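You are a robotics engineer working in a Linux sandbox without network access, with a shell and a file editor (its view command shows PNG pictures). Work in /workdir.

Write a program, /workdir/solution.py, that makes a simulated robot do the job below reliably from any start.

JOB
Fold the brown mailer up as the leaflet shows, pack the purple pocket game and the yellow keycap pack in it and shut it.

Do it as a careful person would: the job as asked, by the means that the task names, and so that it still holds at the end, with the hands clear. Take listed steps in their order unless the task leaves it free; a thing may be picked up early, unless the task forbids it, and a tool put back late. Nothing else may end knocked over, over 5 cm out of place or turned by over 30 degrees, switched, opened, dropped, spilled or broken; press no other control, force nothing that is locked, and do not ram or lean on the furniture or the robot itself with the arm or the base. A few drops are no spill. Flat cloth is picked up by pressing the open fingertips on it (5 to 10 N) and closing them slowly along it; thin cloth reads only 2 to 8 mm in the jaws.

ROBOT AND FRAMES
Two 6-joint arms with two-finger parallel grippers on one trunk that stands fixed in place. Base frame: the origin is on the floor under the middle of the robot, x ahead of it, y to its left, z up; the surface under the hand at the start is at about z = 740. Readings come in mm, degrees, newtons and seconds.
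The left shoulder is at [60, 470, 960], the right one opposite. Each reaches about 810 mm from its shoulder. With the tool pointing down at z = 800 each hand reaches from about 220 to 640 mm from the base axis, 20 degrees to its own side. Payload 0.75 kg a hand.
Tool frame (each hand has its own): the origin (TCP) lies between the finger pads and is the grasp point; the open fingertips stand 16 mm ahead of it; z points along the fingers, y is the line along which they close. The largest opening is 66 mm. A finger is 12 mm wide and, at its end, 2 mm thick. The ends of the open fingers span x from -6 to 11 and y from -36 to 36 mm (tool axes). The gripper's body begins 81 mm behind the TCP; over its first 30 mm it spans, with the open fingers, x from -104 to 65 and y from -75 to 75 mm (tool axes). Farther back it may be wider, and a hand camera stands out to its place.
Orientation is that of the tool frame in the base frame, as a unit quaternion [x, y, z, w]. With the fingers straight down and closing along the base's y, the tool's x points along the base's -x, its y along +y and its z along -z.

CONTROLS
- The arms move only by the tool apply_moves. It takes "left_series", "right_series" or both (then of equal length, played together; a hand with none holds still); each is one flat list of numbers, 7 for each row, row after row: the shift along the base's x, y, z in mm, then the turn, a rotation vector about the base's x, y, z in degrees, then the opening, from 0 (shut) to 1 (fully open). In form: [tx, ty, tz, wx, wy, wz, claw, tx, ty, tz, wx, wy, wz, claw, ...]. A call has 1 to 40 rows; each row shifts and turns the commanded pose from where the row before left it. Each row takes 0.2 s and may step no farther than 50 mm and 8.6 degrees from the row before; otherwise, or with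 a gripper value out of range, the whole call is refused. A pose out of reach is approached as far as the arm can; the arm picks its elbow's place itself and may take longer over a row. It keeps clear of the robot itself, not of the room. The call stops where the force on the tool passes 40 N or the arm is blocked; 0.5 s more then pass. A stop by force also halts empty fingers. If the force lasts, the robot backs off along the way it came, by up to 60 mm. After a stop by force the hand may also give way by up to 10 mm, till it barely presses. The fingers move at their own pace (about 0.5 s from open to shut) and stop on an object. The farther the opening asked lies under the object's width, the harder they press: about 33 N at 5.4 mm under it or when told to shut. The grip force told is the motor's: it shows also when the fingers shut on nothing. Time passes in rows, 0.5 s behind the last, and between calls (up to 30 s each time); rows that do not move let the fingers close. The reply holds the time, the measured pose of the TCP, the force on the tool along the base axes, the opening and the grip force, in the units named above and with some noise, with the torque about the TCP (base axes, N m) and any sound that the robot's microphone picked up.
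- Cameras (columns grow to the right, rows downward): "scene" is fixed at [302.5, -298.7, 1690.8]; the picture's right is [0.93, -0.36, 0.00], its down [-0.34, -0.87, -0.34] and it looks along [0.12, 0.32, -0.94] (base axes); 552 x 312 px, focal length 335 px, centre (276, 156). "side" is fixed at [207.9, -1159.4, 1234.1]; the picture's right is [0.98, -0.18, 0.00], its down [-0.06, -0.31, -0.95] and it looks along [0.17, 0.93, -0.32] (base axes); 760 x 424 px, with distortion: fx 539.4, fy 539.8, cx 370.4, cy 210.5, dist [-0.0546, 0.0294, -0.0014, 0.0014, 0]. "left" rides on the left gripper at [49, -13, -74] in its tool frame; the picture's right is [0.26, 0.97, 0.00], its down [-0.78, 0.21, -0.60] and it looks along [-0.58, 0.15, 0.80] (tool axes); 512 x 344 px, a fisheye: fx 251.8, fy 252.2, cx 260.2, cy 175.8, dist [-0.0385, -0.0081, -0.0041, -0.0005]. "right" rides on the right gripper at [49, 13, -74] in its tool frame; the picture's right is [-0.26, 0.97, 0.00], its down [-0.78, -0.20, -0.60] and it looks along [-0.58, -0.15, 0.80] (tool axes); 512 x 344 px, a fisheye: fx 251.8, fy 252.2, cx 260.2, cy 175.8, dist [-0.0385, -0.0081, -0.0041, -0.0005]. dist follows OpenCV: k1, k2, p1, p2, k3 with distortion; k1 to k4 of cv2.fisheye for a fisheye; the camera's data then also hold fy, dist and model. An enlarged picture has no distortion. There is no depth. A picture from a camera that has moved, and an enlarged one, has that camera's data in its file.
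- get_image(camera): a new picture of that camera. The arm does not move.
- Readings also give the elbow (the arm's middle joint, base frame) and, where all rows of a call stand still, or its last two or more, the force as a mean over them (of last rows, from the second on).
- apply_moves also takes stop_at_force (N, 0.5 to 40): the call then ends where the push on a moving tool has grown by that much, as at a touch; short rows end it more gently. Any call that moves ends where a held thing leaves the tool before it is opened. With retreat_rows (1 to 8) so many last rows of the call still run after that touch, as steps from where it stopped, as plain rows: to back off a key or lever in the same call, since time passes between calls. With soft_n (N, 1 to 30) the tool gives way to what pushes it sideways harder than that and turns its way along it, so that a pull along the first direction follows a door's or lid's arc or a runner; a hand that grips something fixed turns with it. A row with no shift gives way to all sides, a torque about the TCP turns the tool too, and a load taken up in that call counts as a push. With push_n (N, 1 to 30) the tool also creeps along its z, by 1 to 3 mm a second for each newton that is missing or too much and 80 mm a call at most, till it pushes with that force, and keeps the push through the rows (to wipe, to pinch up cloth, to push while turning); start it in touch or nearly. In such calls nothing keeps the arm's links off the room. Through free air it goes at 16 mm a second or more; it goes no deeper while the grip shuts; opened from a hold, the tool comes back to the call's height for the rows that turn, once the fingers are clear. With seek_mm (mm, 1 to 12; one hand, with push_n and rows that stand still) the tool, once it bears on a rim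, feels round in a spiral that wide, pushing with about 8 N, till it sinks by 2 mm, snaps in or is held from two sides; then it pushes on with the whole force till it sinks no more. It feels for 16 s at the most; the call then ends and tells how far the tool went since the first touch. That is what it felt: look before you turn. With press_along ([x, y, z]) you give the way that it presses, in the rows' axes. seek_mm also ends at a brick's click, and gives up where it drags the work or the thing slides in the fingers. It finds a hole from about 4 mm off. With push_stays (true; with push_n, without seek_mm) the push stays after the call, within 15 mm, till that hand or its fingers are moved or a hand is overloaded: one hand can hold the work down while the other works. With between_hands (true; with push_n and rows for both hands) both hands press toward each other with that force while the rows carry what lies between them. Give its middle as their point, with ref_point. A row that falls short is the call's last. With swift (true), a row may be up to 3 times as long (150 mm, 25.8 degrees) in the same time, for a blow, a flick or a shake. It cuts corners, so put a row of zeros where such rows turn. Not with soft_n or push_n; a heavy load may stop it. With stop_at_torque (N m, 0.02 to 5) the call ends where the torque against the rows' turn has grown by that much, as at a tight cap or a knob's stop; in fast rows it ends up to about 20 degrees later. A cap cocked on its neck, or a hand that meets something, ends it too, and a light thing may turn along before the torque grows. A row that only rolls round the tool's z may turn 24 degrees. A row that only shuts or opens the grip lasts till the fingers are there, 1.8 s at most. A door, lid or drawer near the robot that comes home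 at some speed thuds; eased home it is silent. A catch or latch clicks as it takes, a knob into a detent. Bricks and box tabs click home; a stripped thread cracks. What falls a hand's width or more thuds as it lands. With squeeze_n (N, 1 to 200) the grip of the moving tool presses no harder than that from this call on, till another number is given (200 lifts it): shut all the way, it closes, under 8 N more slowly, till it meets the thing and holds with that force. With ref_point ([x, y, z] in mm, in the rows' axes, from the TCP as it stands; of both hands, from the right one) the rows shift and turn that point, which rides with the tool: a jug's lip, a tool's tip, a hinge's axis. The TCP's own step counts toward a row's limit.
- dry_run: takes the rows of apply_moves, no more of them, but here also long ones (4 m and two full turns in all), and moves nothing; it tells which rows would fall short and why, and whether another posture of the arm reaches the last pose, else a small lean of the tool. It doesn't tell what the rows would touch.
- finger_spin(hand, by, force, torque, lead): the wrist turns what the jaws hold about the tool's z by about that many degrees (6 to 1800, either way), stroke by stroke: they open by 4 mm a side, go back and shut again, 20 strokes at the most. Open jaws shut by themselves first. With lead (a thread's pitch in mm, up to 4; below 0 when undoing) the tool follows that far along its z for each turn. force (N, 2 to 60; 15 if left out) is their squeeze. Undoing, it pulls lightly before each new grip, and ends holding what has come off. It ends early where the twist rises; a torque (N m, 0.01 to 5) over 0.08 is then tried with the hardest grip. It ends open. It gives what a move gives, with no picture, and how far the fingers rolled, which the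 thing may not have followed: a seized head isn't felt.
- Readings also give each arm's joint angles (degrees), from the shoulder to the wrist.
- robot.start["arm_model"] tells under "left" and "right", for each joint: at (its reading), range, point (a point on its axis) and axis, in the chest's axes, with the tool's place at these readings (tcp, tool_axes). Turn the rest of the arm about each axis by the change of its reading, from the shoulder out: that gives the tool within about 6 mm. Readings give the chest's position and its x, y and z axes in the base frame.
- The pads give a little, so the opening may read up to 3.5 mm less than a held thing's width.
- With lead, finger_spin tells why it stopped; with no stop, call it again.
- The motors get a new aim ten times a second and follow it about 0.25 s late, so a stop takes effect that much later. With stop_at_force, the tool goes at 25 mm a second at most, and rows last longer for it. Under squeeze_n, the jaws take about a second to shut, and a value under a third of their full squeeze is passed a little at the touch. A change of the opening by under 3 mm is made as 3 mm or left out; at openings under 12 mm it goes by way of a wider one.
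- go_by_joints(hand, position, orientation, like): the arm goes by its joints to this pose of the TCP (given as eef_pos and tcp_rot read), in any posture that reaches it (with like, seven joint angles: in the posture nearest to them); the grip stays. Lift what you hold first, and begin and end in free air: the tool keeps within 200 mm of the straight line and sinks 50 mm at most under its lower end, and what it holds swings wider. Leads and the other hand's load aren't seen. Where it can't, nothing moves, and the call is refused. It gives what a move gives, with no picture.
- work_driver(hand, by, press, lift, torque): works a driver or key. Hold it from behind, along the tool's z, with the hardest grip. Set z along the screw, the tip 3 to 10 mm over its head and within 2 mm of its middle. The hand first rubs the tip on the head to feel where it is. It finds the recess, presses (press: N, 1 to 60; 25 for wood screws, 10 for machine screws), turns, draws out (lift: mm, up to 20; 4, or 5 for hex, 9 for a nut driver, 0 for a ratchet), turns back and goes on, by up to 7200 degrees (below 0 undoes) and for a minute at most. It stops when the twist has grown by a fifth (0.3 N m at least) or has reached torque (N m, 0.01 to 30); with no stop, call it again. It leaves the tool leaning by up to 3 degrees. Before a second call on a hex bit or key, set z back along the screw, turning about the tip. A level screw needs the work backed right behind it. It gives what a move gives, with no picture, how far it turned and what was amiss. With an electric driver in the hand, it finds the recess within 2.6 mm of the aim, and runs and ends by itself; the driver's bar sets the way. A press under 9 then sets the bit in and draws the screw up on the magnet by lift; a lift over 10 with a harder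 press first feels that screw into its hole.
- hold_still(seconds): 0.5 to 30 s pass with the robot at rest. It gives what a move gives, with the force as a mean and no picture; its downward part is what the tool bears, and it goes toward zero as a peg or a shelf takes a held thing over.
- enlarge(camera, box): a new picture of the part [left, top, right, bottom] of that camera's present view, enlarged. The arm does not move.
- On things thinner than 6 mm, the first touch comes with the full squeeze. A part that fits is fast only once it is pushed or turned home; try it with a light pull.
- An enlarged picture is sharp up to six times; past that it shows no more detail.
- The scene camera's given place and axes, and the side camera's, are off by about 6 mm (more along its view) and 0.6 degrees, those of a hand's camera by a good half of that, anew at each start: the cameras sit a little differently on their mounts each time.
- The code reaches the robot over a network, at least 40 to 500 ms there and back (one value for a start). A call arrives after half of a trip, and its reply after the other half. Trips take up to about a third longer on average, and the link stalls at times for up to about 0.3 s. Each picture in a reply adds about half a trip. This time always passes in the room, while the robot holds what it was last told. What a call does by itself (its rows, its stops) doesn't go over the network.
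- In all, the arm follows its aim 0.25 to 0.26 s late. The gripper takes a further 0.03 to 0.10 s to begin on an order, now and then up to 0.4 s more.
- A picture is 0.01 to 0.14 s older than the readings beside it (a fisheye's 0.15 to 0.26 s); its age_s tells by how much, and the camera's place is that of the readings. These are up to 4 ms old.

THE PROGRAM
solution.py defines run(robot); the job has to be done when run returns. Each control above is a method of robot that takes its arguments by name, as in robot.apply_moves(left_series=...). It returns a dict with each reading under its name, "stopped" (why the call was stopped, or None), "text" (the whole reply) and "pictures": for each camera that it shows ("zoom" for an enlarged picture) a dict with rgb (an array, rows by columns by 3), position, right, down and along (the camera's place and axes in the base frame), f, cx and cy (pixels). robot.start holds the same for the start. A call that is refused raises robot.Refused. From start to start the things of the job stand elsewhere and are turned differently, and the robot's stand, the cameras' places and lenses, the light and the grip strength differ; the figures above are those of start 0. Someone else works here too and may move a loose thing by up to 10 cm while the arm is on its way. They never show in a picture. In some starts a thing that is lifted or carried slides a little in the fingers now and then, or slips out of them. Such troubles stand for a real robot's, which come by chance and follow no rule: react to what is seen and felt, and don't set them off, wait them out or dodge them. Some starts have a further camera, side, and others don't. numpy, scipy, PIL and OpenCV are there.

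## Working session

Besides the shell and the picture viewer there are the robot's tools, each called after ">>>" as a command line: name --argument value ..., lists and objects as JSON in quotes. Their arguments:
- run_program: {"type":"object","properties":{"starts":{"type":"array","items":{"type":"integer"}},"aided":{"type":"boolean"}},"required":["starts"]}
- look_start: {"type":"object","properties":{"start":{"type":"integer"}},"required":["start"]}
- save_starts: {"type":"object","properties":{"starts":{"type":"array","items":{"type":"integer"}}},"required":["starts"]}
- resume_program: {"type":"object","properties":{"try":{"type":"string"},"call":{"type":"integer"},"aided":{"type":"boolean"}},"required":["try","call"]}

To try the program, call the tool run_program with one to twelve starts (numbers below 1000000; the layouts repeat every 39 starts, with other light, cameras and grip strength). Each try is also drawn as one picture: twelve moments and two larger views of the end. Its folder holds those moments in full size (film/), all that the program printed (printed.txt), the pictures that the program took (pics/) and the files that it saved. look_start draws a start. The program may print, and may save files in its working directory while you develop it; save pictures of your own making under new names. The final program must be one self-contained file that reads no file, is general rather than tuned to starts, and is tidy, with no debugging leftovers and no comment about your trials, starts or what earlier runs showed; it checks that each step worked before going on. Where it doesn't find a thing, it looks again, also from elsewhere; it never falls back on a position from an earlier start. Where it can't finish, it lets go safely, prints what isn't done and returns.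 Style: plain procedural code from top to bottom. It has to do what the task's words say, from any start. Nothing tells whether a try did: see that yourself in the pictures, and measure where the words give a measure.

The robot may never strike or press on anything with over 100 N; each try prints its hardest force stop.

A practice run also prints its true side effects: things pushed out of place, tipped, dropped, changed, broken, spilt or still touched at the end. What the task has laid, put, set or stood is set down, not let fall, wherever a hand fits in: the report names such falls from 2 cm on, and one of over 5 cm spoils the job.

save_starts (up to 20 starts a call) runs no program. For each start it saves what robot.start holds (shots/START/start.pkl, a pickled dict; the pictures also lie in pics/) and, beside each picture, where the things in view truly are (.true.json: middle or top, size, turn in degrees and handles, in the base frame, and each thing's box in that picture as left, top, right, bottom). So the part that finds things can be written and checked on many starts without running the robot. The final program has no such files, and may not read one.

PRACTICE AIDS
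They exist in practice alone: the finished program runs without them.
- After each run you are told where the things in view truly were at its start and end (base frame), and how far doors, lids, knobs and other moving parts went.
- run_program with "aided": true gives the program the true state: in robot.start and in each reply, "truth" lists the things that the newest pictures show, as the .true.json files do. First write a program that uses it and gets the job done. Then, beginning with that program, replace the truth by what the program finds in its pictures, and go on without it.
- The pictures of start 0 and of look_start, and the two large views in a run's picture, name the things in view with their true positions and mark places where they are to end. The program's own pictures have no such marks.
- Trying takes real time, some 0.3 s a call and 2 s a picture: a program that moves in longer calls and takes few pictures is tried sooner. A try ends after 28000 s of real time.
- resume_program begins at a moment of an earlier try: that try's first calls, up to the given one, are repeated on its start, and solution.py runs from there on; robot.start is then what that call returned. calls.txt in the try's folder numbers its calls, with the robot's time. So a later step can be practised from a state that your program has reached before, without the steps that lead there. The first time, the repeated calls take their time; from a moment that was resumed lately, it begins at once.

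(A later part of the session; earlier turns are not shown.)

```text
truly, at the start (base frame, mm): brown mailer middle [382.0, -112.0, 741.0], turned -91.0 degrees; purple pocket game middle [358.0, 224.0, 748.0], turned -67.0 degrees; brown mailer inside top [386.0, -112.0, 743.0], turned -91.0 degrees; yellow keycap pack middle [408.0, -389.0, 748.0], turned 98.0 degrees; brown mailer left wall top middle [385.0, 32.0, 741.0], turned to 0.0 degrees (shut 90.0, open 0.0); brown mailer left inner wall middle [386.0, 63.0, 741.0], turned to 0.0 degrees (shut 90.0, open 0.0); brown mailer left outer wall middle [384.0, 0.0, 741.0], turned to -0.0 degrees (shut 90.0, open 0.0); brown mailer left front ear middle [304.0, -7.0, 741.0], turned to -0.0 degrees (shut 90.0, open 0.0); brown mailer left back ear middle [464.0, -11.0, 741.0], turned to 0.0 degrees (shut 90.0, open 0.0); brown mailer right inner wall middle [378.0, -287.0, 741.0], turned to 0.0 degrees (shut 90.0, open 0.0); brown mailer right wall top middle [379.0, -256.0, 741.0], turned to 0.0 degrees (shut 90.0, open 0.0); brown mailer front wall middle [301.0, -110.0, 741.0], turned to 0.0 degrees (shut 90.0, open 0.0); brown mailer right back ear middle [459.0, -216.0, 741.0], turned to 0.0 degrees (shut 90.0, open 0.0); brown mailer right outer wall middle [379.0, -224.0, 741.0], turned to -0.0 degrees (shut 90.0, open 0.0); brown mailer back wall middle [463.0, -114.0, 741.0], turned to -0.0 degrees (shut 90.0, open 0.0); brown mailer right lid wing middle [541.0, -208.0, 741.0], turned to 0.0 degrees (shut 90.0, open 0.0)
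truly, at the end (base frame, mm): brown mailer middle [396.0, -5.0, 741.0], turned -95.0 degrees; purple pocket game middle [401.0, -5.0, 751.0], turned 85.0 degrees; brown mailer inside top [400.0, -5.0, 743.0], turned -95.0 degrees; yellow keycap pack middle [401.0, -11.0, 768.0], turned -95.0 degrees; brown mailer right wall top middle [390.0, -85.0, 798.0], turned to 94.1 degrees (shut 90.0, open 0.0); brown mailer left wall top middle [403.0, 75.0, 798.0], turned to 94.0 degrees (shut 90.0, open 0.0); brown mailer right outer wall middle [390.0, -88.0, 770.0], turned to 89.5 degrees (shut 90.0, open 0.0); brown mailer right front ear middle [360.0, -82.0, 769.0], turned to 89.5 degrees (shut 90.0, open 0.0); brown mailer right inner wall middle [390.0, -81.0, 770.0], turned to 85.1 degrees (shut 90.0, open 0.0); brown mailer right lid wing middle [391.0, -77.0, 775.0], turned to 89.6 degrees (shut 90.0, open 0.0); brown mailer left front ear middle [373.0, 77.0, 769.0], turned to 89.4 degrees (shut 90.0, open 0.0); brown mailer left outer wall middle [403.0, 79.0, 770.0], turned to 89.5 degrees (shut 90.0, open 0.0); brown mailer right back ear middle [419.0, -87.0, 768.0], turned to 89.5 degrees (shut 90.0, open 0.0); brown mailer left inner wall middle [402.0, 71.0, 770.0], turned to 85.3 degrees (shut 90.0, open 0.0); brown mailer left lid wing middle [403.0, 67.0, 775.0], turned to 91.1 degrees (shut 90.0, open 0.0); brown mailer left back ear middle [432.0, 73.0, 768.0], turned to 89.5 degrees (shut 90.0, open 0.0)
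truly, parts that move: brown mailer left wall top turns from 90 (shut) to 0 (open) degrees: 0 at the start, 0 to 98.5 on the way, 94 at the end; brown mailer left inner wall turns from 90 (shut) to 0 (open) degrees: 0 at the start, 0 to 108.5 on the way, 85.3 at the end; brown mailer left outer wall turns from 90 (shut) to 0 (open) degrees: -0 at the start, -0.3 to 90.6 on the way, 89.5 at the end; brown mailer left front ear turns from 90 (shut) to 0 (open) degrees: -0 at the start, -31.1 to 160.5 on the way, 89.4 at the end; brown mailer left back ear turns from 90 (shut) to 0 (open) degrees: 0 at the start, -33.7 to 162.7 on the way, 89.5 at the end; brown mailer right inner wall turns from 90 (shut) to 0 (open) degrees: 0 at the start, 0 to 107.1 on the way, 85.1 at the end; brown mailer right wall top turns from 90 (shut) to 0 (open) degrees: 0 at the start, -0.5 to 99 on the way, 94.1 at the end; brown mailer front wall turns from 90 (shut) to 0 (open) degrees: 0 at the start, 0 to 149.6 on the way, 89.3 at the end
DONE retries {'hook:FR': 2} ['scene', 'right', 'left'] right

start 174: the program ran to its end; ended at 993 s after 427 calls; force stops 0; side effects: none; picture: runs/090_start174/film.png
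truly, at the start (base frame, mm): brown mailer middle [324.0, -39.0, 741.0], turned -61.0 degrees; purple pocket game middle [418.0, 261.0, 748.0], turned 172.0 degrees; brown mailer inside top [327.0, -37.0, 743.0], turned -61.0 degrees; yellow keycap pack middle [439.0, -338.0, 748.0], turned 65.0 degrees; brown mailer left outer wall middle [270.0, 59.0, 741.0], turned to -0.0 degrees (shut 90.0, open 0.0); brown mailer left wall top middle [254.0, 87.0, 741.0], turned to 0.0 degrees (shut 90.0, open 0.0); brown mailer left inner wall middle [239.0, 114.0, 741.0], turned to 0.0 degrees (shut 90.0, open 0.0); brown mailer left back ear middle [344.0, 89.0, 741.0], turned to 0.0 degrees (shut 90.0, open 0.0); brown mailer front wall middle [253.0, -78.0, 741.0], turned to 0.0 degrees (shut 90.0, open 0.0); brown mailer left front ear middle [204.0, 12.0, 741.0], turned to -0.0 degrees (shut 90.0, open 0.0); brown mailer right front ear middle [304.0, -168.0, 741.0], turned to -0.0 degrees (shut 90.0, open 0.0); brown mailer back wall middle [395.0, 0.0, 741.0], turned to -0.0 degrees (shut 90.0, open 0.0); brown mailer right outer wall middle [378.0, -137.0, 741.0], turned to -0.0 degrees (shut 90.0, open 0.0); brown mailer left lid wing middle [420.0, 120.0, 741.0], turned to 0.0 degrees (shut 90.0, open 0.0); brown mailer right wall top middle [393.0, -165.0, 741.0], turned to 0.0 degrees (shut 90.0, open 0.0); brown mailer right inner wall middle [408.0, -193.0, 741.0], turned to 0.0 degrees (shut 90.0, open 0.0)
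truly, at the end (base frame, mm): brown mailer middle [392.0, 1.0, 741.0], turned -86.0 degrees; purple pocket game middle [393.0, 2.0, 751.0], turned -86.0 degrees; brown mailer inside top [396.0, 1.0, 743.0], turned -86.0 degrees; yellow keycap pack middle [396.0, -3.0, 768.0], turned -87.0 degrees; brown mailer left wall top middle [387.0, 81.0, 798.0], turned to 93.6 degrees (shut 90.0, open 0.0); brown mailer right wall top middle [397.0, -79.0, 798.0], turned to 94.1 degrees (shut 90.0, open 0.0); brown mailer left front ear middle [357.0, 79.0, 769.0], turned to 89.5 degrees (shut 90.0, open 0.0); brown mailer left outer wall middle [387.0, 84.0, 770.0], turned to 89.5 degrees (shut 90.0, open 0.0); brown mailer right front ear middle [367.0, -81.0, 769.0], turned to 89.4 degrees (shut 90.0, open 0.0); brown mailer right outer wall middle [397.0, -82.0, 770.0], turned to 89.5 degrees (shut 90.0, open 0.0); brown mailer left inner wall middle [387.0, 77.0, 770.0], turned to 85.7 degrees (shut 90.0, open 0.0); brown mailer left lid wing middle [388.0, 72.0, 775.0], turned to 90.9 degrees (shut 90.0, open 0.0); brown mailer right inner wall middle [397.0, -75.0, 770.0], turned to 85.2 degrees (shut 90.0, open 0.0); brown mailer left back ear middle [416.0, 83.0, 768.0], turned to 89.5 degrees (shut 90.0, open 0.0); brown mailer right lid wing middle [397.0, -69.0, 776.0], turned to 94.5 degrees (shut 90.0, open 0.0); brown mailer right back ear middle [426.0, -77.0, 768.0], turned to 89.5 degrees (shut 90.0, open 0.0)
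truly, parts that move: brown mailer left outer wall turns from 90 (shut) to 0 (open) degrees: -0 at the start, -0.3 to 90.5 on the way, 89.5 at the end; brown mailer left wall top turns from 90 (shut) to 0 (open) degrees: 0 at the start, -0.5 to 98.1 on the way, 93.6 at the end; brown mailer left inner wall turns from 90 (shut) to 0 (open) degrees: 0 at the start, 0 to 107.2 on the way, 85.7 at the end; brown mailer left back ear turns from 90 (shut) to 0 (open) degrees: 0 at the start, -36.8 to 157.8 on the way, 89.5 at the end; brown mailer front wall turns from 90 (shut) to 0 (open) degrees: 0 at the start, 0 to 148.1 on the way, 89.3 at the end; brown mailer left front ear turns from 90 (shut) to 0 (open) degrees: -0 at the start, -27.2 to 160.5 on the way, 89.5 at the end; brown mailer right front ear turns from 90 (shut) to 0 (open) degrees: -0 at the start, -27.2 to 159.2 on the way, 89.4 at the end; brown mailer back wall turns from 90 (shut) to 0 (open) degrees: -0 at the start, -0.1 to 151 on the way, 91.1 at the end
DONE retries {'fold_in:rw': 2} ['scene', 'right', 'left', 'side'] right

start 175: the program ran to its end; ended at 1069 s after 377 calls; force stops 0; side effects: none; picture: runs/090_start175/film.png
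truly, at the start (base frame, mm): brown mailer middle [241.0, -157.0, 741.0], turned -102.0 degrees; purple pocket game middle [337.0, 144.0, 748.0], turned 171.0 degrees; brown mailer inside top [245.0, -158.0, 743.0], turned -102.0 degrees; yellow keycap pack middle [312.0, -432.0, 748.0], turned 98.0 degrees; brown mailer left outer wall middle [263.0, -48.0, 741.0], turned to -0.0 degrees (shut 90.0, open 0.0); brown mailer left wall top middle [269.0, -16.0, 741.0], turned to 0.0 degrees (shut 90.0, open 0.0); brown mailer left inner wall middle [276.0, 14.0, 741.0], turned to 0.0 degrees (shut 90.0, open 0.0); brown mailer left back ear middle [339.0, -73.0, 741.0], turned to 0.0 degrees (shut 90.0, open 0.0); brown mailer left front ear middle [183.0, -41.0, 741.0], turned to -0.0 degrees (shut 90.0, open 0.0); brown mailer back wall middle [320.0, -174.0, 741.0], turned to -0.0 degrees (shut 90.0, open 0.0); brown mailer left lid wing middle [417.0, -99.0, 741.0], turned to 0.0 degrees (shut 90.0, open 0.0); brown mailer front wall middle [162.0, -141.0, 741.0], turned to 0.0 degrees (shut 90.0, open 0.0); brown mailer lid middle [398.0, -189.0, 741.0], turned to -0.0 degrees (shut 90.0, open 0.0); brown mailer right back ear middle [298.0, -274.0, 741.0], turned to 0.0 degrees (shut 90.0, open 0.0); brown mailer right outer wall middle [218.0, -267.0, 741.0], turned to -0.0 degrees (shut 90.0, open 0.0); brown mailer tuck flap middle [472.0, -205.0, 741.0], turned to -0.0 degrees (shut 90.0, open 0.0)
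truly, at the end (base frame, mm): brown mailer middle [389.0, -5.0, 741.0], turned -93.0 degrees; purple pocket game middle [393.0, -4.0, 751.0], turned -93.0 degrees; brown mailer inside top [393.0, -5.0, 743.0], turned -93.0 degrees; yellow keycap pack middle [393.0, -6.0, 768.0], turned -93.0 degrees; brown mailer right wall top middle [385.0, -85.0, 798.0], turned to 94.6 degrees (shut 90.0, open 0.0); brown mailer left wall top middle [392.0, 75.0, 798.0], turned to 93.2 degrees (shut 90.0, open 0.0); brown mailer right outer wall middle [385.0, -88.0, 770.0], turned to 89.5 degrees (shut 90.0, open 0.0); brown mailer right inner wall middle [385.0, -81.0, 770.0], turned to 84.6 degrees (shut 90.0, open 0.0); brown mailer right lid wing middle [386.0, -77.0, 775.0], turned to 90.7 degrees (shut 90.0, open 0.0); brown mailer left front ear middle [362.0, 77.0, 769.0], turned to 89.4 degrees (shut 90.0, open 0.0); brown mailer left outer wall middle [392.0, 79.0, 770.0], turned to 89.5 degrees (shut 90.0, open 0.0); brown mailer right back ear middle [414.0, -86.0, 768.0], turned to 89.5 degrees (shut 90.0, open 0.0); brown mailer left inner wall middle [392.0, 71.0, 770.0], turned to 86.0 degrees (shut 90.0, open 0.0); brown mailer left lid wing middle [393.0, 67.0, 775.0], turned to 89.3 degrees (shut 90.0, open 0.0); brown mailer left back ear middle [421.0, 74.0, 768.0], turned to 89.5 degrees (shut 90.0, open 0.0); brown mailer lid middle [389.0, -5.0, 796.0], turned to 91.5 degrees (shut 90.0, open 0.0)
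truly, parts that move: brown mailer left outer wall turns from 90 (shut) to 0 (open) degrees: -0 at the start, -0.3 to 90.5 on the way, 89.5 at the end; brown mailer left wall top turns from 90 (shut) to 0 (open) degrees: 0 at the start, -0.2 to 98.8 on the way, 93.2 at the end; brown mailer left inner wall turns from 90 (shut) to 0 (open) degrees: 0 at the start, 0 to 107.9 on the way, 86 at the end; brown mailer left back ear turns from 90 (shut) to 0 (open) degrees: 0 at the start, -39.2 to 158.6 on the way, 89.5 at the end; brown mailer left front ear turns from 90 (shut) to 0 (open) degrees: -0 at the start, -55.3 to 162.4 on the way, 89.4 at the end; brown mailer back wall turns from 90 (shut) to 0 (open) degrees: -0 at the start, -0.1 to 151.7 on the way, 91.1 at the end; brown mailer left lid wing turns from 90 (shut) to 0 (open) degrees: 0 at the start, 0 to 153 on the way, 89.3 at the end; brown mailer front wall turns from 90 (shut) to 0 (open) degrees: 0 at the start, 0 to 156.2 on the way, 89.3 at the end
DONE retries {'press_front:FR': 2, 'fold_in:rfe': 2, 'fold_in:lfe': 2} ['scene', 'right', 'left'] right

start 181: the program ran to its end; ended at 1085 s after 377 calls; force stops 0; side effects: mailer right roll is still touched; picture: runs/090_start181/film.png
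truly, at the start (base frame, mm): brown mailer middle [276.0, 47.0, 741.0], turned -65.0 degrees; purple pocket game middle [344.0, 349.0, 748.0], turned -116.0 degrees; brown mailer inside top [280.0, 49.0, 743.0], turned -65.0 degrees; yellow keycap pack middle [391.0, -262.0, 748.0], turned -155.0 degrees; brown mailer right wall top middle [338.0, -83.0, 741.0], turned to 0.0 degrees (shut 90.0, open 0.0); brown mailer right outer wall middle [324.0, -54.0, 741.0], turned to -0.0 degrees (shut 90.0, open 0.0); brown mailer right inner wall middle [352.0, -111.0, 741.0], turned to 0.0 degrees (shut 90.0, open 0.0); brown mailer right back ear middle [392.0, -12.0, 741.0], turned to 0.0 degrees (shut 90.0, open 0.0); brown mailer right front ear middle [249.0, -80.0, 741.0], turned to -0.0 degrees (shut 90.0, open 0.0); brown mailer back wall middle [350.0, 82.0, 741.0], turned to -0.0 degrees (shut 90.0, open 0.0); brown mailer right lid wing middle [462.0, 32.0, 741.0], turned to 0.0 degrees (shut 90.0, open 0.0); brown mailer front wall middle [204.0, 12.0, 741.0], turned to 0.0 degrees (shut 90.0, open 0.0); brown mailer left lid wing middle [382.0, 200.0, 741.0], turned to 0.0 degrees (shut 90.0, open 0.0); brown mailer left back ear middle [304.0, 174.0, 741.0], turned to 0.0 degrees (shut 90.0, open 0.0); brown mailer lid middle [421.0, 116.0, 741.0], turned to -0.0 degrees (shut 90.0, open 0.0); brown mailer tuck flap middle [490.0, 148.0, 741.0], turned to -0.0 degrees (shut 90.0, open 0.0)
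truly, at the end (base frame, mm): brown mailer middle [381.0, -3.0, 742.0], turned -90.0 degrees; purple pocket game middle [385.0, -3.0, 752.0], turned -90.0 degrees; brown mailer inside top [385.0, -3.0, 743.0], turned -90.0 degrees; yellow keycap pack middle [386.0, -3.0, 769.0], turned 90.0 degrees; brown mailer right wall top middle [380.0, -82.0, 798.0], turned to 94.6 degrees (shut 90.0, open 0.0); brown mailer right front ear middle [351.0, -83.0, 769.0], turned to 89.7 degrees (shut 90.0, open 0.0); brown mailer right outer wall middle [380.0, -86.0, 770.0], turned to 90.2 degrees (shut 90.0, open 0.0); brown mailer right inner wall middle [380.0, -79.0, 770.0], turned to 85.6 degrees (shut 90.0, open 0.0); brown mailer right back ear middle [410.0, -83.0, 769.0], turned to 89.9 degrees (shut 90.0, open 0.0); brown mailer right lid wing middle [434.0, -96.0, 850.0], turned to 0.8 degrees (shut 90.0, open 0.0); brown mailer front wall middle [328.0, -3.0, 770.0], turned to 89.7 degrees (shut 90.0, open 0.0); brown mailer back wall middle [433.0, -3.0, 770.0], turned to 90.2 degrees (shut 90.0, open 0.0); brown mailer lid middle [435.0, -3.0, 849.0], turned to -2.4 degrees (shut 90.0, open 0.0); brown mailer tuck flap middle [414.0, -3.0, 910.0], turned to 67.9 degrees (shut 90.0, open 0.0); brown mailer left wall top middle [381.0, 78.0, 798.0], turned to 93.3 degrees (shut 90.0, open 0.0); brown mailer left inner wall middle [381.0, 74.0, 770.0], turned to 86.0 degrees (shut 90.0, open 0.0)
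truly, parts that move: brown mailer right wall top turns from 90 (shut) to 0 (open) degrees: 0 at the start, -0.5 to 98.6 on the way, 94.6 at the end; brown mailer right outer wall turns from 90 (shut) to 0 (open) degrees: -0 at the start, -0.3 to 90.5 on the way, 90.2 at the end; brown mailer right inner wall turns from 90 (shut) to 0 (open) degrees: 0 at the start, 0 to 109.3 on the way, 85.6 at the end; brown mailer right back ear turns from 90 (shut) to 0 (open) degrees: 0 at the start, -39.6 to 157.1 on the way, 89.9 at the end; brown mailer right front ear turns from 90 (shut) to 0 (open) degrees: -0 at the start, -27.9 to 157.6 on the way, 89.7 at the end; brown mailer back wall turns from 90 (shut) to 0 (open) degrees: -0 at the start, -0.1 to 151.8 on the way, 90.2 at the end; brown mailer right lid wing turns from 90 (shut) to 0 (open) degrees: 0 at the start, 0 to 1.4 on the way, 0.8 at the end; brown mailer front wall turns from 90 (shut) to 0 (open) degrees: 0 at the start, 0 to 148.7 on the way, 89.7 at the end
FAILED in 7: <run_path>.Stuck: the flap panel would not fold retries {'fold_flap:FL': 4} ['scene', 'right', 'left', 'side'] left

start 182: the program ran to its end; ended at 969 s after 365 calls; force stops 0; side effects: none; picture: runs/090_start182/film.png
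truly, at the start (base frame, mm): brown mailer middle [360.0, 53.0, 741.0], turned -70.0 degrees; purple pocket game middle [424.0, 329.0, 748.0], turned -39.0 degrees; brown mailer inside top [364.0, 54.0, 743.0], turned -70.0 degrees; yellow keycap pack middle [443.0, -219.0, 748.0], turned 144.0 degrees; brown mailer left lid wing middle [480.0, 194.0, 741.0], turned to 0.0 degrees (shut 90.0, open 0.0); brown mailer left back ear middle [400.0, 176.0, 741.0], turned to 0.0 degrees (shut 90.0, open 0.0); brown mailer right front ear middle [320.0, -71.0, 741.0], turned to -0.0 degrees (shut 90.0, open 0.0); brown mailer left inner wall middle [301.0, 218.0, 741.0], turned to 0.0 degrees (shut 90.0, open 0.0); brown mailer front wall middle [284.0, 25.0, 741.0], turned to -0.0 degrees (shut 90.0, open 0.0); brown mailer left wall top middle [311.0, 188.0, 741.0], turned to 0.0 degrees (shut 90.0, open 0.0); brown mailer right outer wall middle [398.0, -53.0, 741.0], turned to -0.0 degrees (shut 90.0, open 0.0); brown mailer right wall top middle [409.0, -83.0, 741.0], turned to 0.0 degrees (shut 90.0, open 0.0); brown mailer left outer wall middle [322.0, 158.0, 741.0], turned to -0.0 degrees (shut 90.0, open 0.0); brown mailer right inner wall middle [419.0, -112.0, 741.0], turned to 0.0 degrees (shut 90.0, open 0.0); brown mailer lid middle [511.0, 107.0, 741.0], turned to -0.0 degrees (shut 90.0, open 0.0); brown mailer tuck flap middle [582.0, 133.0, 741.0], turned to -0.0 degrees (shut 90.0, open 0.0)
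truly, at the end (base frame, mm): brown mailer middle [394.0, -1.0, 741.0], turned -87.0 degrees; purple pocket game middle [398.0, 2.0, 751.0], turned 93.0 degrees; brown mailer inside top [398.0, 0.0, 743.0], turned -87.0 degrees; yellow keycap pack middle [399.0, -3.0, 768.0], turned 93.0 degrees; brown mailer left wall top middle [391.0, 79.0, 798.0], turned to 93.8 degrees (shut 90.0, open 0.0); brown mailer right wall top middle [398.0, -81.0, 798.0], turned to 93.5 degrees (shut 90.0, open 0.0); brown mailer left front ear middle [361.0, 78.0, 769.0], turned to 89.4 degrees (shut 90.0, open 0.0); brown mailer right front ear middle [368.0, -82.0, 769.0], turned to 89.5 degrees (shut 90.0, open 0.0); brown mailer left outer wall middle [391.0, 83.0, 770.0], turned to 89.5 degrees (shut 90.0, open 0.0); brown mailer right outer wall middle [398.0, -84.0, 770.0], turned to 89.5 degrees (shut 90.0, open 0.0); brown mailer left inner wall middle [391.0, 76.0, 770.0], turned to 85.5 degrees (shut 90.0, open 0.0); brown mailer left lid wing middle [392.0, 70.0, 775.0], turned to 92.7 degrees (shut 90.0, open 0.0); brown mailer right lid wing middle [399.0, -73.0, 775.0], turned to 88.9 degrees (shut 90.0, open 0.0); brown mailer right inner wall middle [398.0, -77.0, 770.0], turned to 85.8 degrees (shut 90.0, open 0.0); brown mailer left back ear middle [420.0, 81.0, 768.0], turned to 89.5 degrees (shut 90.0, open 0.0); brown mailer right back ear middle [427.0, -79.0, 768.0], turned to 89.5 degrees (shut 90.0, open 0.0)
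truly, parts that move: brown mailer left lid wing turns from 90 (shut) to 0 (open) degrees: 0 at the start, -5.3 to 158.7 on the way, 92.7 at the end; brown mailer left back ear turns from 90 (shut) to 0 (open) degrees: 0 at the start, -36.4 to 160.9 on the way, 89.5 at the end; brown mailer right front ear turns from 90 (shut) to 0 (open) degrees: -0 at the start, -26.3 to 161.7 on the way, 89.5 at the end; brown mailer left inner wall turns from 90 (shut) to 0 (open) degrees: 0 at the start, 0 to 106.6 on the way, 85.5 at the end; brown mailer front wall turns from 90 (shut) to 0 (open) degrees: -0 at the start, -0 to 147.8 on the way, 89.3 at the end; brown mailer left wall top turns from 90 (shut) to 0 (open) degrees: 0 at the start, -0.1 to 98.5 on the way, 93.8 at the end; brown mailer right outer wall turns from 90 (shut) to 0 (open) degrees: -0 at the start, -0.3 to 90.6 on the way, 89.5 at the end; brown mailer right wall top turns from 90 (shut) to 0 (open) degrees: 0 at the start, -0.6 to 98.1 on the way, 93.5 at the end
DONE retries {} ['scene', 'right', 'left'] left
```

```bash
cd /workdir; sed -n '/CK 6/,$p' runs/090_start181/log.txt | cut -c1-130 | sed 's/[lr][ti] [0-9]*\/[0-9]*//g' | head -20; for s in 156 175 171; do echo == $s; sed -n '/CK 2/,/CK 4/p' runs/090_start$s/log.txt | cut -c1-110; done; cat dev/lk.py
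```

```text
CK 6 337 t 948.9
  L36 [389  -1   1] h474 d[7.7 1.7 0.8] t0    
  L37 [389   0   1] h501 d[8.1 2.  0.6] t0    
fold_flap l flap @345
  L38 [389  -1   0] h474 d[8.2 1.7 0. ] t0   FL 21/67  
fold_flap l flap @356
  L39 [389  -1   0] h469 d[7.7 1.5 0.1] t0   FL 21/67  
fold_flap l flap @363
  L40 [389  -1   0] h475 d[7.6 1.8 0.4] t0   FL 21/67  
fold_flap l flap @370
  L41 [388  -1   0] h482 d[7.3 1.9 0.2] t0   FL 21/67  
Traceback (most recent call last):
  File "solution.py", line 1824, in run
    JOB[k][1](st); ck(st,str(k))
    ~~~~~~~~~^^^^
  File "solution.py", line 1665, in fold_lid
    do_step(state, "left", "rim", fold_flap, {"flap": (55, 90)}, angles_of("flap", 68, 0, 20, 45))
    ~~~~~~~^^^^^^^^^^^^^^^^^^^^^^^^^^^^^^^^^^^^^^^^^^^^^^^^^^^^^^^^^^^^^^^^^^^^^^^^^^^^^^^^^^^^^^^
  File "solution.py", line 1093, in do_step
    raise Stuck("the " + name + " panel would not fold")
== 156
CK 2 104 t 246.2
  L10 [384  -2   4] h516 d[ 6.5  2.  -0.1] t0 
  L11 [384  -2   4] h469 d[6.9 2.9 0.1] t0 
slide l [399.   0.   0.]
  L12 [403   2   0] h532 d[6.3 2.3 0.4] t0 BA 80/75
hook r front @120
  L13 [402   3   0] h508 d[5.5 2.5 0.4] t0 BA 80/74
press_back r back @130
  L14 [401   2   0] h503 d[5.9 3.1 0.8] t0 lbe -12/-18 BA 89/89 rw 4/9
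press_front r front @138
  L15 [401   2   0] h568 d[6.2 2.8 0. ] t0 lbe -12/-18 lfe -8/-13 FR 82/87 rw 4/9
press_front r front @147
  L16 [401   2   0] h511 d[ 6.3  2.8 -0. ] t0 lbe -12/-18 lfe -8/-24 FR 89/91 rw 4/9
CK 3 156 t 391.5
fold_in r right front ear @156
  L17 [401   2   0] h576 d[6.4 2.8 0.1] t0 lbe -12/-18 lfe -8/-24 rw 4/9
fold_in r right front ear @169
  L18 [401   2   0] h568 d[6.2 2.7 0. ] t0 lbe -12/-18 lfe -8/-24 rw 4/9 rfe 93/94
fold_in r right back ear @182
  L19 [399   2   0] h542 d[6.5 2.6 0.5] t0 lbe -12/-18 lfe -8/-24 rw 4/9 rbe 93/93
  L20 [398   0  -1] h668 d[6.2 2.4 0.4] t0 rw 4/9
  L21 [399   1  -1] h645 d[6.1 2.  0.4] t0 rw 4/9 lfe -8/-24
fold_in l left front ear @206
  L22 [406  -1  -3] h593 d[6.5 2.9 0.4] t0 rw 4/9
fold_in l left front ear @219
  L23 [406  -2  -3] h587 d[6.6 2.4 0.2] t0 rw 4/9
fold_in l left back ear @232
  L24 [405  -2  -3] h686 d[5.9 1.8 0.4] t0 rw 4/9 lbe 92/94
CK 4 245 t 618.4
== 175
CK 2 78 t 204.3
hook r front @78
  L9 [390   0  -1] h360 d[ 4.3 -1.7 -0.2] t0 
press_back r back @87
  L10 [390   0  -1] h372 d[ 5.  -1.1  0.7] t0 lbe -12/-17 BA 90/89
press_front r front @94
  L11 [392   0  -2] h474 d[ 5.7 -1.  -0.8] t0 lbe -12/-17 lfe -8/-13 FR 82/87
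press_front r front @102
  L12 [392   0  -2] h423 d[ 5.8 -1.2 -0.8] t0 lbe -12/-17 lfe -8/-26 FR 85/92
CK 3 110 t 310.1
fold_in r right front ear @110
  L13 [393   0  -2] h380 d[ 6.7 -1.3 -0.7] t0 lbe -12/-17 lfe -8/-26 FR 85/92
fold_in r right front ear @122
  L14 [392   0  -1] h393 d[ 6.  -1.3 -0.5] t0 lbe -12/-17 lfe -8/-26 FR 85/90 rbe -12/-17
fold_in r right back ear @134
  L15 [391   0  -2] h467 d[ 6.4 -1.   0.1] t0 lbe -12/-17 lfe -8/-26 FR 85/90 rbe 93/94
  L16 [390   0  -1] h370 d[ 6.3 -1.   0.2] t0 FR 85/90
  L17 [391   1  -1] h371 d[ 5.5 -0.8  0. ] t0 FR 85/90 lfe -8/-26
fold_in l left front ear @155
  L18 [392   1  -1] h359 d[ 6.1 -1.1  0.5] t0 FR 85/92
fold_in l left front ear @167
  L19 [392   1  -2] h365 d[ 6.1 -1.5  0.4] t0 
fold_in l left back ear @179
  L20 [391   1  -1] h431 d[ 5.4 -1.4 -0.1] t0 lbe 91/92
CK 4 191 t 528.3
== 171
CK 2 105 t 263.4
hook l front @105
  L9 [393  -1   2] h481 d[ 1.6  0.8 -0.2] t0 BA 80/76 FR 0/5
hook l front @115
  L10 [392  -1   2] h500 d[ 1.9  0.5 -0.1] t0 BA 80/76 FR 12/15
press_back l back @125
  L11 [391  -1   2] h448 d[1.5 0.6 0. ] t0 rbe -12/-19 BA 90/89 FR 12/15
press_front l front @133
  L12 [392  -1   2] h505 d[ 2.   0.6 -0.2] t0 rfe -8/-12 rbe -12/-19 FR 85/87
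CK 3 142 t 371.3
fold_in l left front ear @142
  L13 [392  -1   2] h517 d[ 2.   0.8 -0.2] t0 rfe -8/-12 rbe -12/-19 lbe -12/-19
fold_in l left back ear @155
  L14 [391  -2   2] h558 d[1.2 0.5 0.1] t0 rfe -8/-12 rbe -12/-19 lbe 91/94
  L15 [391   0   2] h572 d[ 1.5  1.6 -0.1] t0 
  L16 [391  -1   2] h571 d[1.4 1.  0.1] t0 rfe -8/-12
fold_in r right front ear @180
  L17 [392   0   2] h540 d[2.  1.5 0.5] t0 
fold_in r right back ear @193
  L18 [391   0   2] h596 d[1.8 1.8 0. ] t0 rbe 91/92
CK 4 206 t 536.1
import pickle,sys,glob
for _f in sorted(glob.glob('/workdir/dev/p[0-9]_*.py')): exec(open(_f).read())
np.set_printoptions(suppress=True,linewidth=200,precision=1)
def getrun(r): return pickle.load(open(sorted(glob.glob('/workdir/runs/%s*'%r))[0]+'/out.pkl','rb'))
def getlook(o,n):
    L=o['look%s'%n]; L['v']=[{**make_view(v['picture'],v['camera']),**v} for v in L['views']]; return L
def overlay(view,place,folds,w=500,half=150,draw=True):
    im=view['picture']['rgb'].copy(); pic=view['picture']
    c=carry(inverse(view['camera']),carry(on_table(place),(20,0,50))); p=pixels(pic,c); r=min(half*pic['f']/np.linalg.norm(c)*1.3,im.shape[1]/2); k=w/2/r
    A=np.array([[k,0,w/2-k*p[0]],[0,k,w*.4-k*p[1]]]); im=cv2.warpAffine(im,A,(w,int(w*.8)),flags=cv2.INTER_CUBIC)
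    if draw:
      for name,f in placed(MAILER,on_table(place),folds).items():
        q=pixels(pic,carry(inverse(view['camera'])@f,PANELS[name]['rim'][::2]))@A[:,:2].T+A[:,2]
        for x,y in q: cv2.circle(im,(int(np.clip(x,-9,9999)),int(np.clip(y,-9,9999))),1,(255,0,0),-1)
    return im[:,:,::-1]
if __name__=='__main__' and sys.argv[0].endswith('lk.py'):
    o=getrun(sys.argv[1]); rows=[]
    for n in sys.argv[2].split(','):
        L=getlook(o,n)
        for c in L['choices']: print(c,[round(agreement([v],on_table(L['place']),{**L['folds'],**c})-agreement([v],on_table(L['place']),{**L['folds'],**L['choices'][0]})) for v in L['v']])
        rows.append(np.hstack([overlay(v,L['place'],L['folds'],400,draw=len(sys.argv)<4) for v in L['v']][-3:]))
    cv2.imwrite('m.png',np.vstack(rows))
```

```bash
cd /workdir/dev; wc -l p*.py dbg.py g.py; cat p4_*.py
```

```text
  166 p1_model.py
  226 p2_vision.py
  264 p3_arm.py
  241 p4_look.py
  200 p5_moves.py
  325 p6_folds.py
  287 p7_job.py
   20 pin.py
   10 pk.py
   13 plt.py
   38 dbg.py
   82 g.py
 1872 total


# ---------------------------------------------------------------- calibration
# A sight is a camera's pose as measured from the flat blank. Many sights give the joints' offsets,
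# the cameras' errors on their mounts and the blank's place.

SIGHT_POSES = [(270, 140, 880, 20, -25, -15), (410, 290, 860, 55, -10, 165), (340, 140, 900, 50, -15, 60),
               (320, 220, 850, -5, -10, -75), (350, 330, 860, 60, 25, -45), (400, 140, 860, 0, 0, 170)]
ARM_DOUBT = np.array([1.2, 0.7, 0.7, 2.5, 2.5, 3.5, 6, 6, 0.7, 0.25, 0.25, 0.01])
LYING = np.array([30, 30, 0.3, 0.1, 0.1, 10])       # how a thing on the table may lie off its expected pose
IN_JAWS = np.array([6, 1, 3, 1, 5, 1.0])            # and a pack between the fingers


def mount_doubt(name):
    return np.array([3, 3, 7, 0.35, 0.35, 0.35] if name in HANDS else [7, 7, 15, 0.6, 0.6, 0.6])


def camera_doubt(name):
    """How far a calibrated camera may still be off in one picture."""
    return np.repeat([0.8, 0.12] if name in HANDS else [0.4, 0.03], 3)


def true_camera(state, name, picture, angles):
    camera = camera_frame(picture) @ twist(state["mount"][name])
    if name not in HANDS:
        return camera
    return forward(state["arm"][name], angles)[0] @ inverse(forward(state["chain"][name], angles)[0]) @ camera


def take_view(state, name, around=None):
    """A new picture; that of a fixed camera is enlarged around the given point."""
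    robot, picture = state["robot"], None
    if name not in HANDS and around is not None:
        lens = state["lenses"][name]
        local = carry(inverse(camera_frame(lens)), around)
        size = np.array(lens["rgb"].shape[1::-1])
        half = np.minimum(290 * lens["f"] / np.linalg.norm(local), size / 2 - 1)
        middle = np.clip(pixels(lens, local), half, size - half)
        box = [int(edge) for edge in (*(middle - half), *(middle + half))]
        picture = robot.enlarge(camera=name, box=box)["pictures"]["zoom"]
    picture = picture or robot.get_image(camera=name)["pictures"][name]
    angles = read_joints(state, name) if name in HANDS else None
    view = make_view(picture, true_camera(state, name, picture, angles))
    return {**view, "name": name, "angles": angles, "doubt": camera_doubt(name)}


def fixed_cameras(state):
    return [name for name in state["lenses"] if name not in HANDS]


def take_views(state, hands):
    middle = carry(on_table(state["place"]), (60, 0, 30))
    return [take_view(state, name, middle) for name in fixed_cameras(state) + list(hands)]


def measure_sight(view, place, rough):
    """The camera's pose in the blank's frame, with the weights of its six numbers; None if the blank isn't seen."""
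    reaches, doubt = (6, 4, 3, 2, 2), 6 * camera_doubt("left")
    if rough:
        place = search_mailer({}, [view], place, (72, 72), place[2] + np.arange(-12, 13, 3))
        reaches, doubt = (24, 16, 10) + reaches, np.repeat([15, 4], 3)
    fitted = fit_outline(MAILER, [{**view, "doubt": doubt}], on_table(place), {}, np.full(6, 0.01), {}, reaches)
    if fitted["hits"] < 70:
        return None
    spread = (fitted["spread"][6:, 6:] + np.diag(camera_doubt(view["name"]) ** 2) / 2) / 3
    return {"name": view["name"], "picture": view["picture"], "angles": view["angles"],
            "camera": inverse(fitted["pose"]) @ fitted["cameras"][0],
            "weights": np.linalg.inv(np.linalg.cholesky(spread))}


def adjust(state, groups):
    """Fits offsets, mounts and one place of the blank for each group of sights; returns the sights that agree."""
    names = list(state["mount"])
    prior = np.concatenate([ARM_DOUBT] * 2 + [mount_doubt(name) for name in names])

    def misses(x):
        state["errors"] = dict(zip(HANDS, x[:24].reshape(2, 12)))
        state["arm"] = {hand: corrected(state["chain"][hand], state["errors"][hand]) for hand in HANDS}
        state["mount"] = dict(zip(names, x[24:len(prior)].reshape(-1, 6)))
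        found = []
        for (_, sights), place in zip(groups, x[len(prior):].reshape(-1, 3)):
            for sight in sights:
                camera = true_camera(state, sight["name"], sight["picture"], sight["angles"])
                error = inverse(on_table(place) @ sight["camera"]) @ camera
                found.append(sight["weights"] @ np.r_[error[:3, 3], turn_vector(error[:3, :3])])
        return np.array(found).reshape(-1, 6)

    x = np.concatenate([*state["errors"].values(), *state["mount"].values(), *(place for place, _ in groups)])
    for tolerance in (50, 12, 6):
        trust = 1 / np.hypot(1, np.linalg.norm(misses(x), axis=1, keepdims=True) / tolerance) ** 2
        x = least_squares(lambda y: np.r_[(misses(y) * trust).ravel(), y[:len(prior)] / prior], x, max_nfev=4).x
    sizes = np.linalg.norm(misses(x), axis=1)
    state["place"] = x[-3:]
    state["sizes"] = sizes  # DEV
    return [sight for sight, size in zip(sum((sights for _, sights in groups), []), sizes) if size < 10]


def learn_from(state, views, rough):
    """Adds the views' sights of the flat blank to the calibration; tells whether enough of them agree."""
    for searching in [True] * rough + [False]:
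        sights = [measure_sight(view, state["place"], searching) for view in views]
        groups = state["sights"] + [(state["place"], [sight for sight in sights if sight])]
        if not groups[-1][1]:
            return False
        agreed = adjust(state, groups)
        for view in views:
            view["camera"] = true_camera(state, view["name"], view["picture"], view["angles"])
    if any(sum(sight["name"] == hand for sight in agreed) < len(SIGHT_POSES) - 1 for hand in HANDS):
        return False
    state["sights"] = groups[:-1] + [(state["place"], groups[-1][1])]
    return True


def calibrate(state):
    """Finds the blank and shows it to all cameras, to those of the hands from several sides; returns the views."""
    for _ in range(3):
        views = []
        for k, (x, y, z, *angles) in enumerate(SIGHT_POSES):
            move(state, **{hand: [row(frame((x, SIDE[hand] * y, z), lean(hand, *angles)), WIDEST)] for hand in HANDS})
            views += [take_view(state, hand) for hand in HANDS]
            if k == 4:
                state["place"] = search_mailer({}, views, np.array([320, 0]), (160, 260), range(-60, 61, 4))
                views += take_views(state, ())
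        if learn_from(state, views, True):
            return views
    raise Stuck("the flat mailer was not found")


# ---------------------------------------------------------------- looking

def fit_mailer(views, place, folds, choices):
    """The mailer's best fit to the views among the choices of folds, and that choice."""
    def score(where, choice):
        return agreement(views, on_table(where), {**folds, **choice})

    for _ in range(2):
        choice = max(choices, key=lambda some: score(place, some))
        found = search_mailer({**folds, **choice}, views, place, (120, 120), place[2] + np.arange(-32, 33, 4))
        if score(found, choice) <= score(place, choice):
            break
        place = found
    fits = []
    for choice in choices:
        loose = {name: 8.0 if name in choice else 3.0 for name in {**folds, **choice}}
        fitted = fit_outline(MAILER, views, on_table(place), {**folds, **choice}, LYING, loose, (10, 6, 4, 3, 2, 2))
        seen = [{**view, "camera": camera} for view, camera in zip(views, fitted["cameras"])]
        fits.append((agreement(seen, fitted["pose"], fitted["folds"]) - 100 * bool(fits), fitted, choice))
    fit_mailer.fits = fits  # DEV
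    return max(fits, key=lambda fit: fit[0])[1:]


def stand_by(state, *hands, x=335):
    """Takes hands out to their sides, where their cameras see the mailer."""
    poses = {hand: frame((x, SIDE[hand] * 260, TABLE + 170), lean(hand, 15, 0, -75)) for hand in hands}
    move(state, **{hand: [row(pose, WIDEST)] for hand, pose in poses.items()})


def look(state, hands, choices=({},)):
    """Updates the mailer's place and folds; choices are the folds that a move may have left, the likeliest first."""
    free = [hand for hand in hands if width(state, hand) > WIDEST - 3]
    for elsewhere in (None, 400, 290):
        if elsewhere and free:
            stand_by(state, *free, x=elsewhere)
        fitted, choice = fit_mailer(take_views(state, hands), state["place"], state["folds"], choices)
        state["fitted"] = fitted  # DEV
        if fitted["hits"] > 130:
            state["place"] = place_of(fitted["pose"])
            state["folds"].update({name: fitted["folds"][name] for name in choice})
            return
    raise Stuck("the mailer was lost from sight")


def hidden(view, things):
    """Mask of the given (shape, place, folds) in the view, with a margin."""
    masks = [silhouette(view, view["camera"], shape, placed(shape, on_table(place), folds))
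             for shape, place, folds in things]
    return cv2.dilate(np.max(masks, axis=0), np.ones((5, 5))) > 0


def known_things(state, but=None):
    packs = [(PACKS[name], place, {}) for name, place in state["packs"].items() if name != but]
    return [(MAILER, state["place"], state["folds"])] + packs


def find_pack(state, name, views, near=None):
    """Updates a pack's place from the views, searching the whole work area or only near a place."""
    shape = PACKS[name]
    if shape["colour"] == "yellow":
        views = [{**view, "yellow": np.where(hidden(view, known_things(state, name)), np.float32(-0.4), view["yellow"])}
                 for view in views]
    centre, slack = (np.array([400, 0]), (220, 520)) if near is None else (near, (140, 140))
    score, place = search_pack(shape, views, centre, slack)
    fitted = fit_outline(shape, views, on_table(place), {}, LYING, {}, (12, 8, 5, 3, 2, 2))
    state["dev"] = score, fitted["hits"], np.sqrt(np.diag(fitted["spread"])[[0, 1, 5]])  # DEV
    if score < 0.48 or fitted["hits"] < 30:
        return False
    state["packs"][name] = place_of(fitted["pose"])
    return True


def held_pack(state, hand, name, grip):
    """The hand's pose in the frame of the pack that it holds, which may have slid from the given grip."""
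    view = take_view(state, hand)
    view["yellow"][hidden(view, known_things(state)[:1])] = 0
    pose = hand_pose(state, hand)
    fitted = fit_outline(PACKS[name], [view], pose @ inverse(grip), {}, IN_JAWS, {}, (24, 16, 10, 6, 4, 3, 2))
    state["dev"] = fitted, view  # DEV
    return inverse(fitted["pose"]) @ pose if fitted["hits"] > 20 else grip


def survey(state, views):
    """Finds the packs, the table's near edge and the spots where the table is not free."""
    for name in PACKS:
        if not find_pack(state, name, views):
            raise Stuck("the " + name + " was not found")
    clear = 0
    for view in views:
        if view["name"] in HANDS:
            shade = np.clip(np.maximum(view["yellow"], view["purple"]), -1, 1)
            shade[hidden(view, known_things(state))] = -1
            clear = clear - top_view(view, shade.astype(np.float32), (450, 0), (300, 520), TABLE)
    blocked = cv2.morphologyEx((clear < 0.3).astype(np.uint8), cv2.MORPH_OPEN, np.ones((3, 3)))
    state["edge"] = 150 + CELL * np.argmax(blocked.mean(axis=1) < 0.3)
    spots = np.argwhere(blocked) * CELL + (150, -520)
    state["blocked"] = spots[spots[:, 0] > state["edge"] + 20]


def work_place(state, hands, behind, ahead):
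    """The nearest place for the mailer that leaves the hands so much room toward the robot and away from it."""
    x, y = state["blocked"].T
    near = (x > 440) & np.any([np.abs(SIDE[hand] * y - 90) < 140 for hand in hands], axis=0)
    low, high = max(STAND_FRONT + behind, state["edge"] + 125), min(x[near].min(initial=999) - ahead, 410)
    return np.array([np.clip(state["place"][0], low, high) if low < high else (low + high) / 2, 0, 0])


def room_ahead(state, y, yaw):
    """The farthest x at which the flat blank keeps clear of what stands behind it."""
    rim = carry(on_table((0, y, yaw)), np.vstack([panel["rim"][::2] for panel in PANELS.values()]))
    far = state["blocked"][state["blocked"][:, 0] > 440]
    gaps = np.where(np.abs(far[:, 1:] - rim[:, 1]) < 12, far[:, :1] - rim[:, 0], 999)
    return gaps.min(initial=999) - 14
```

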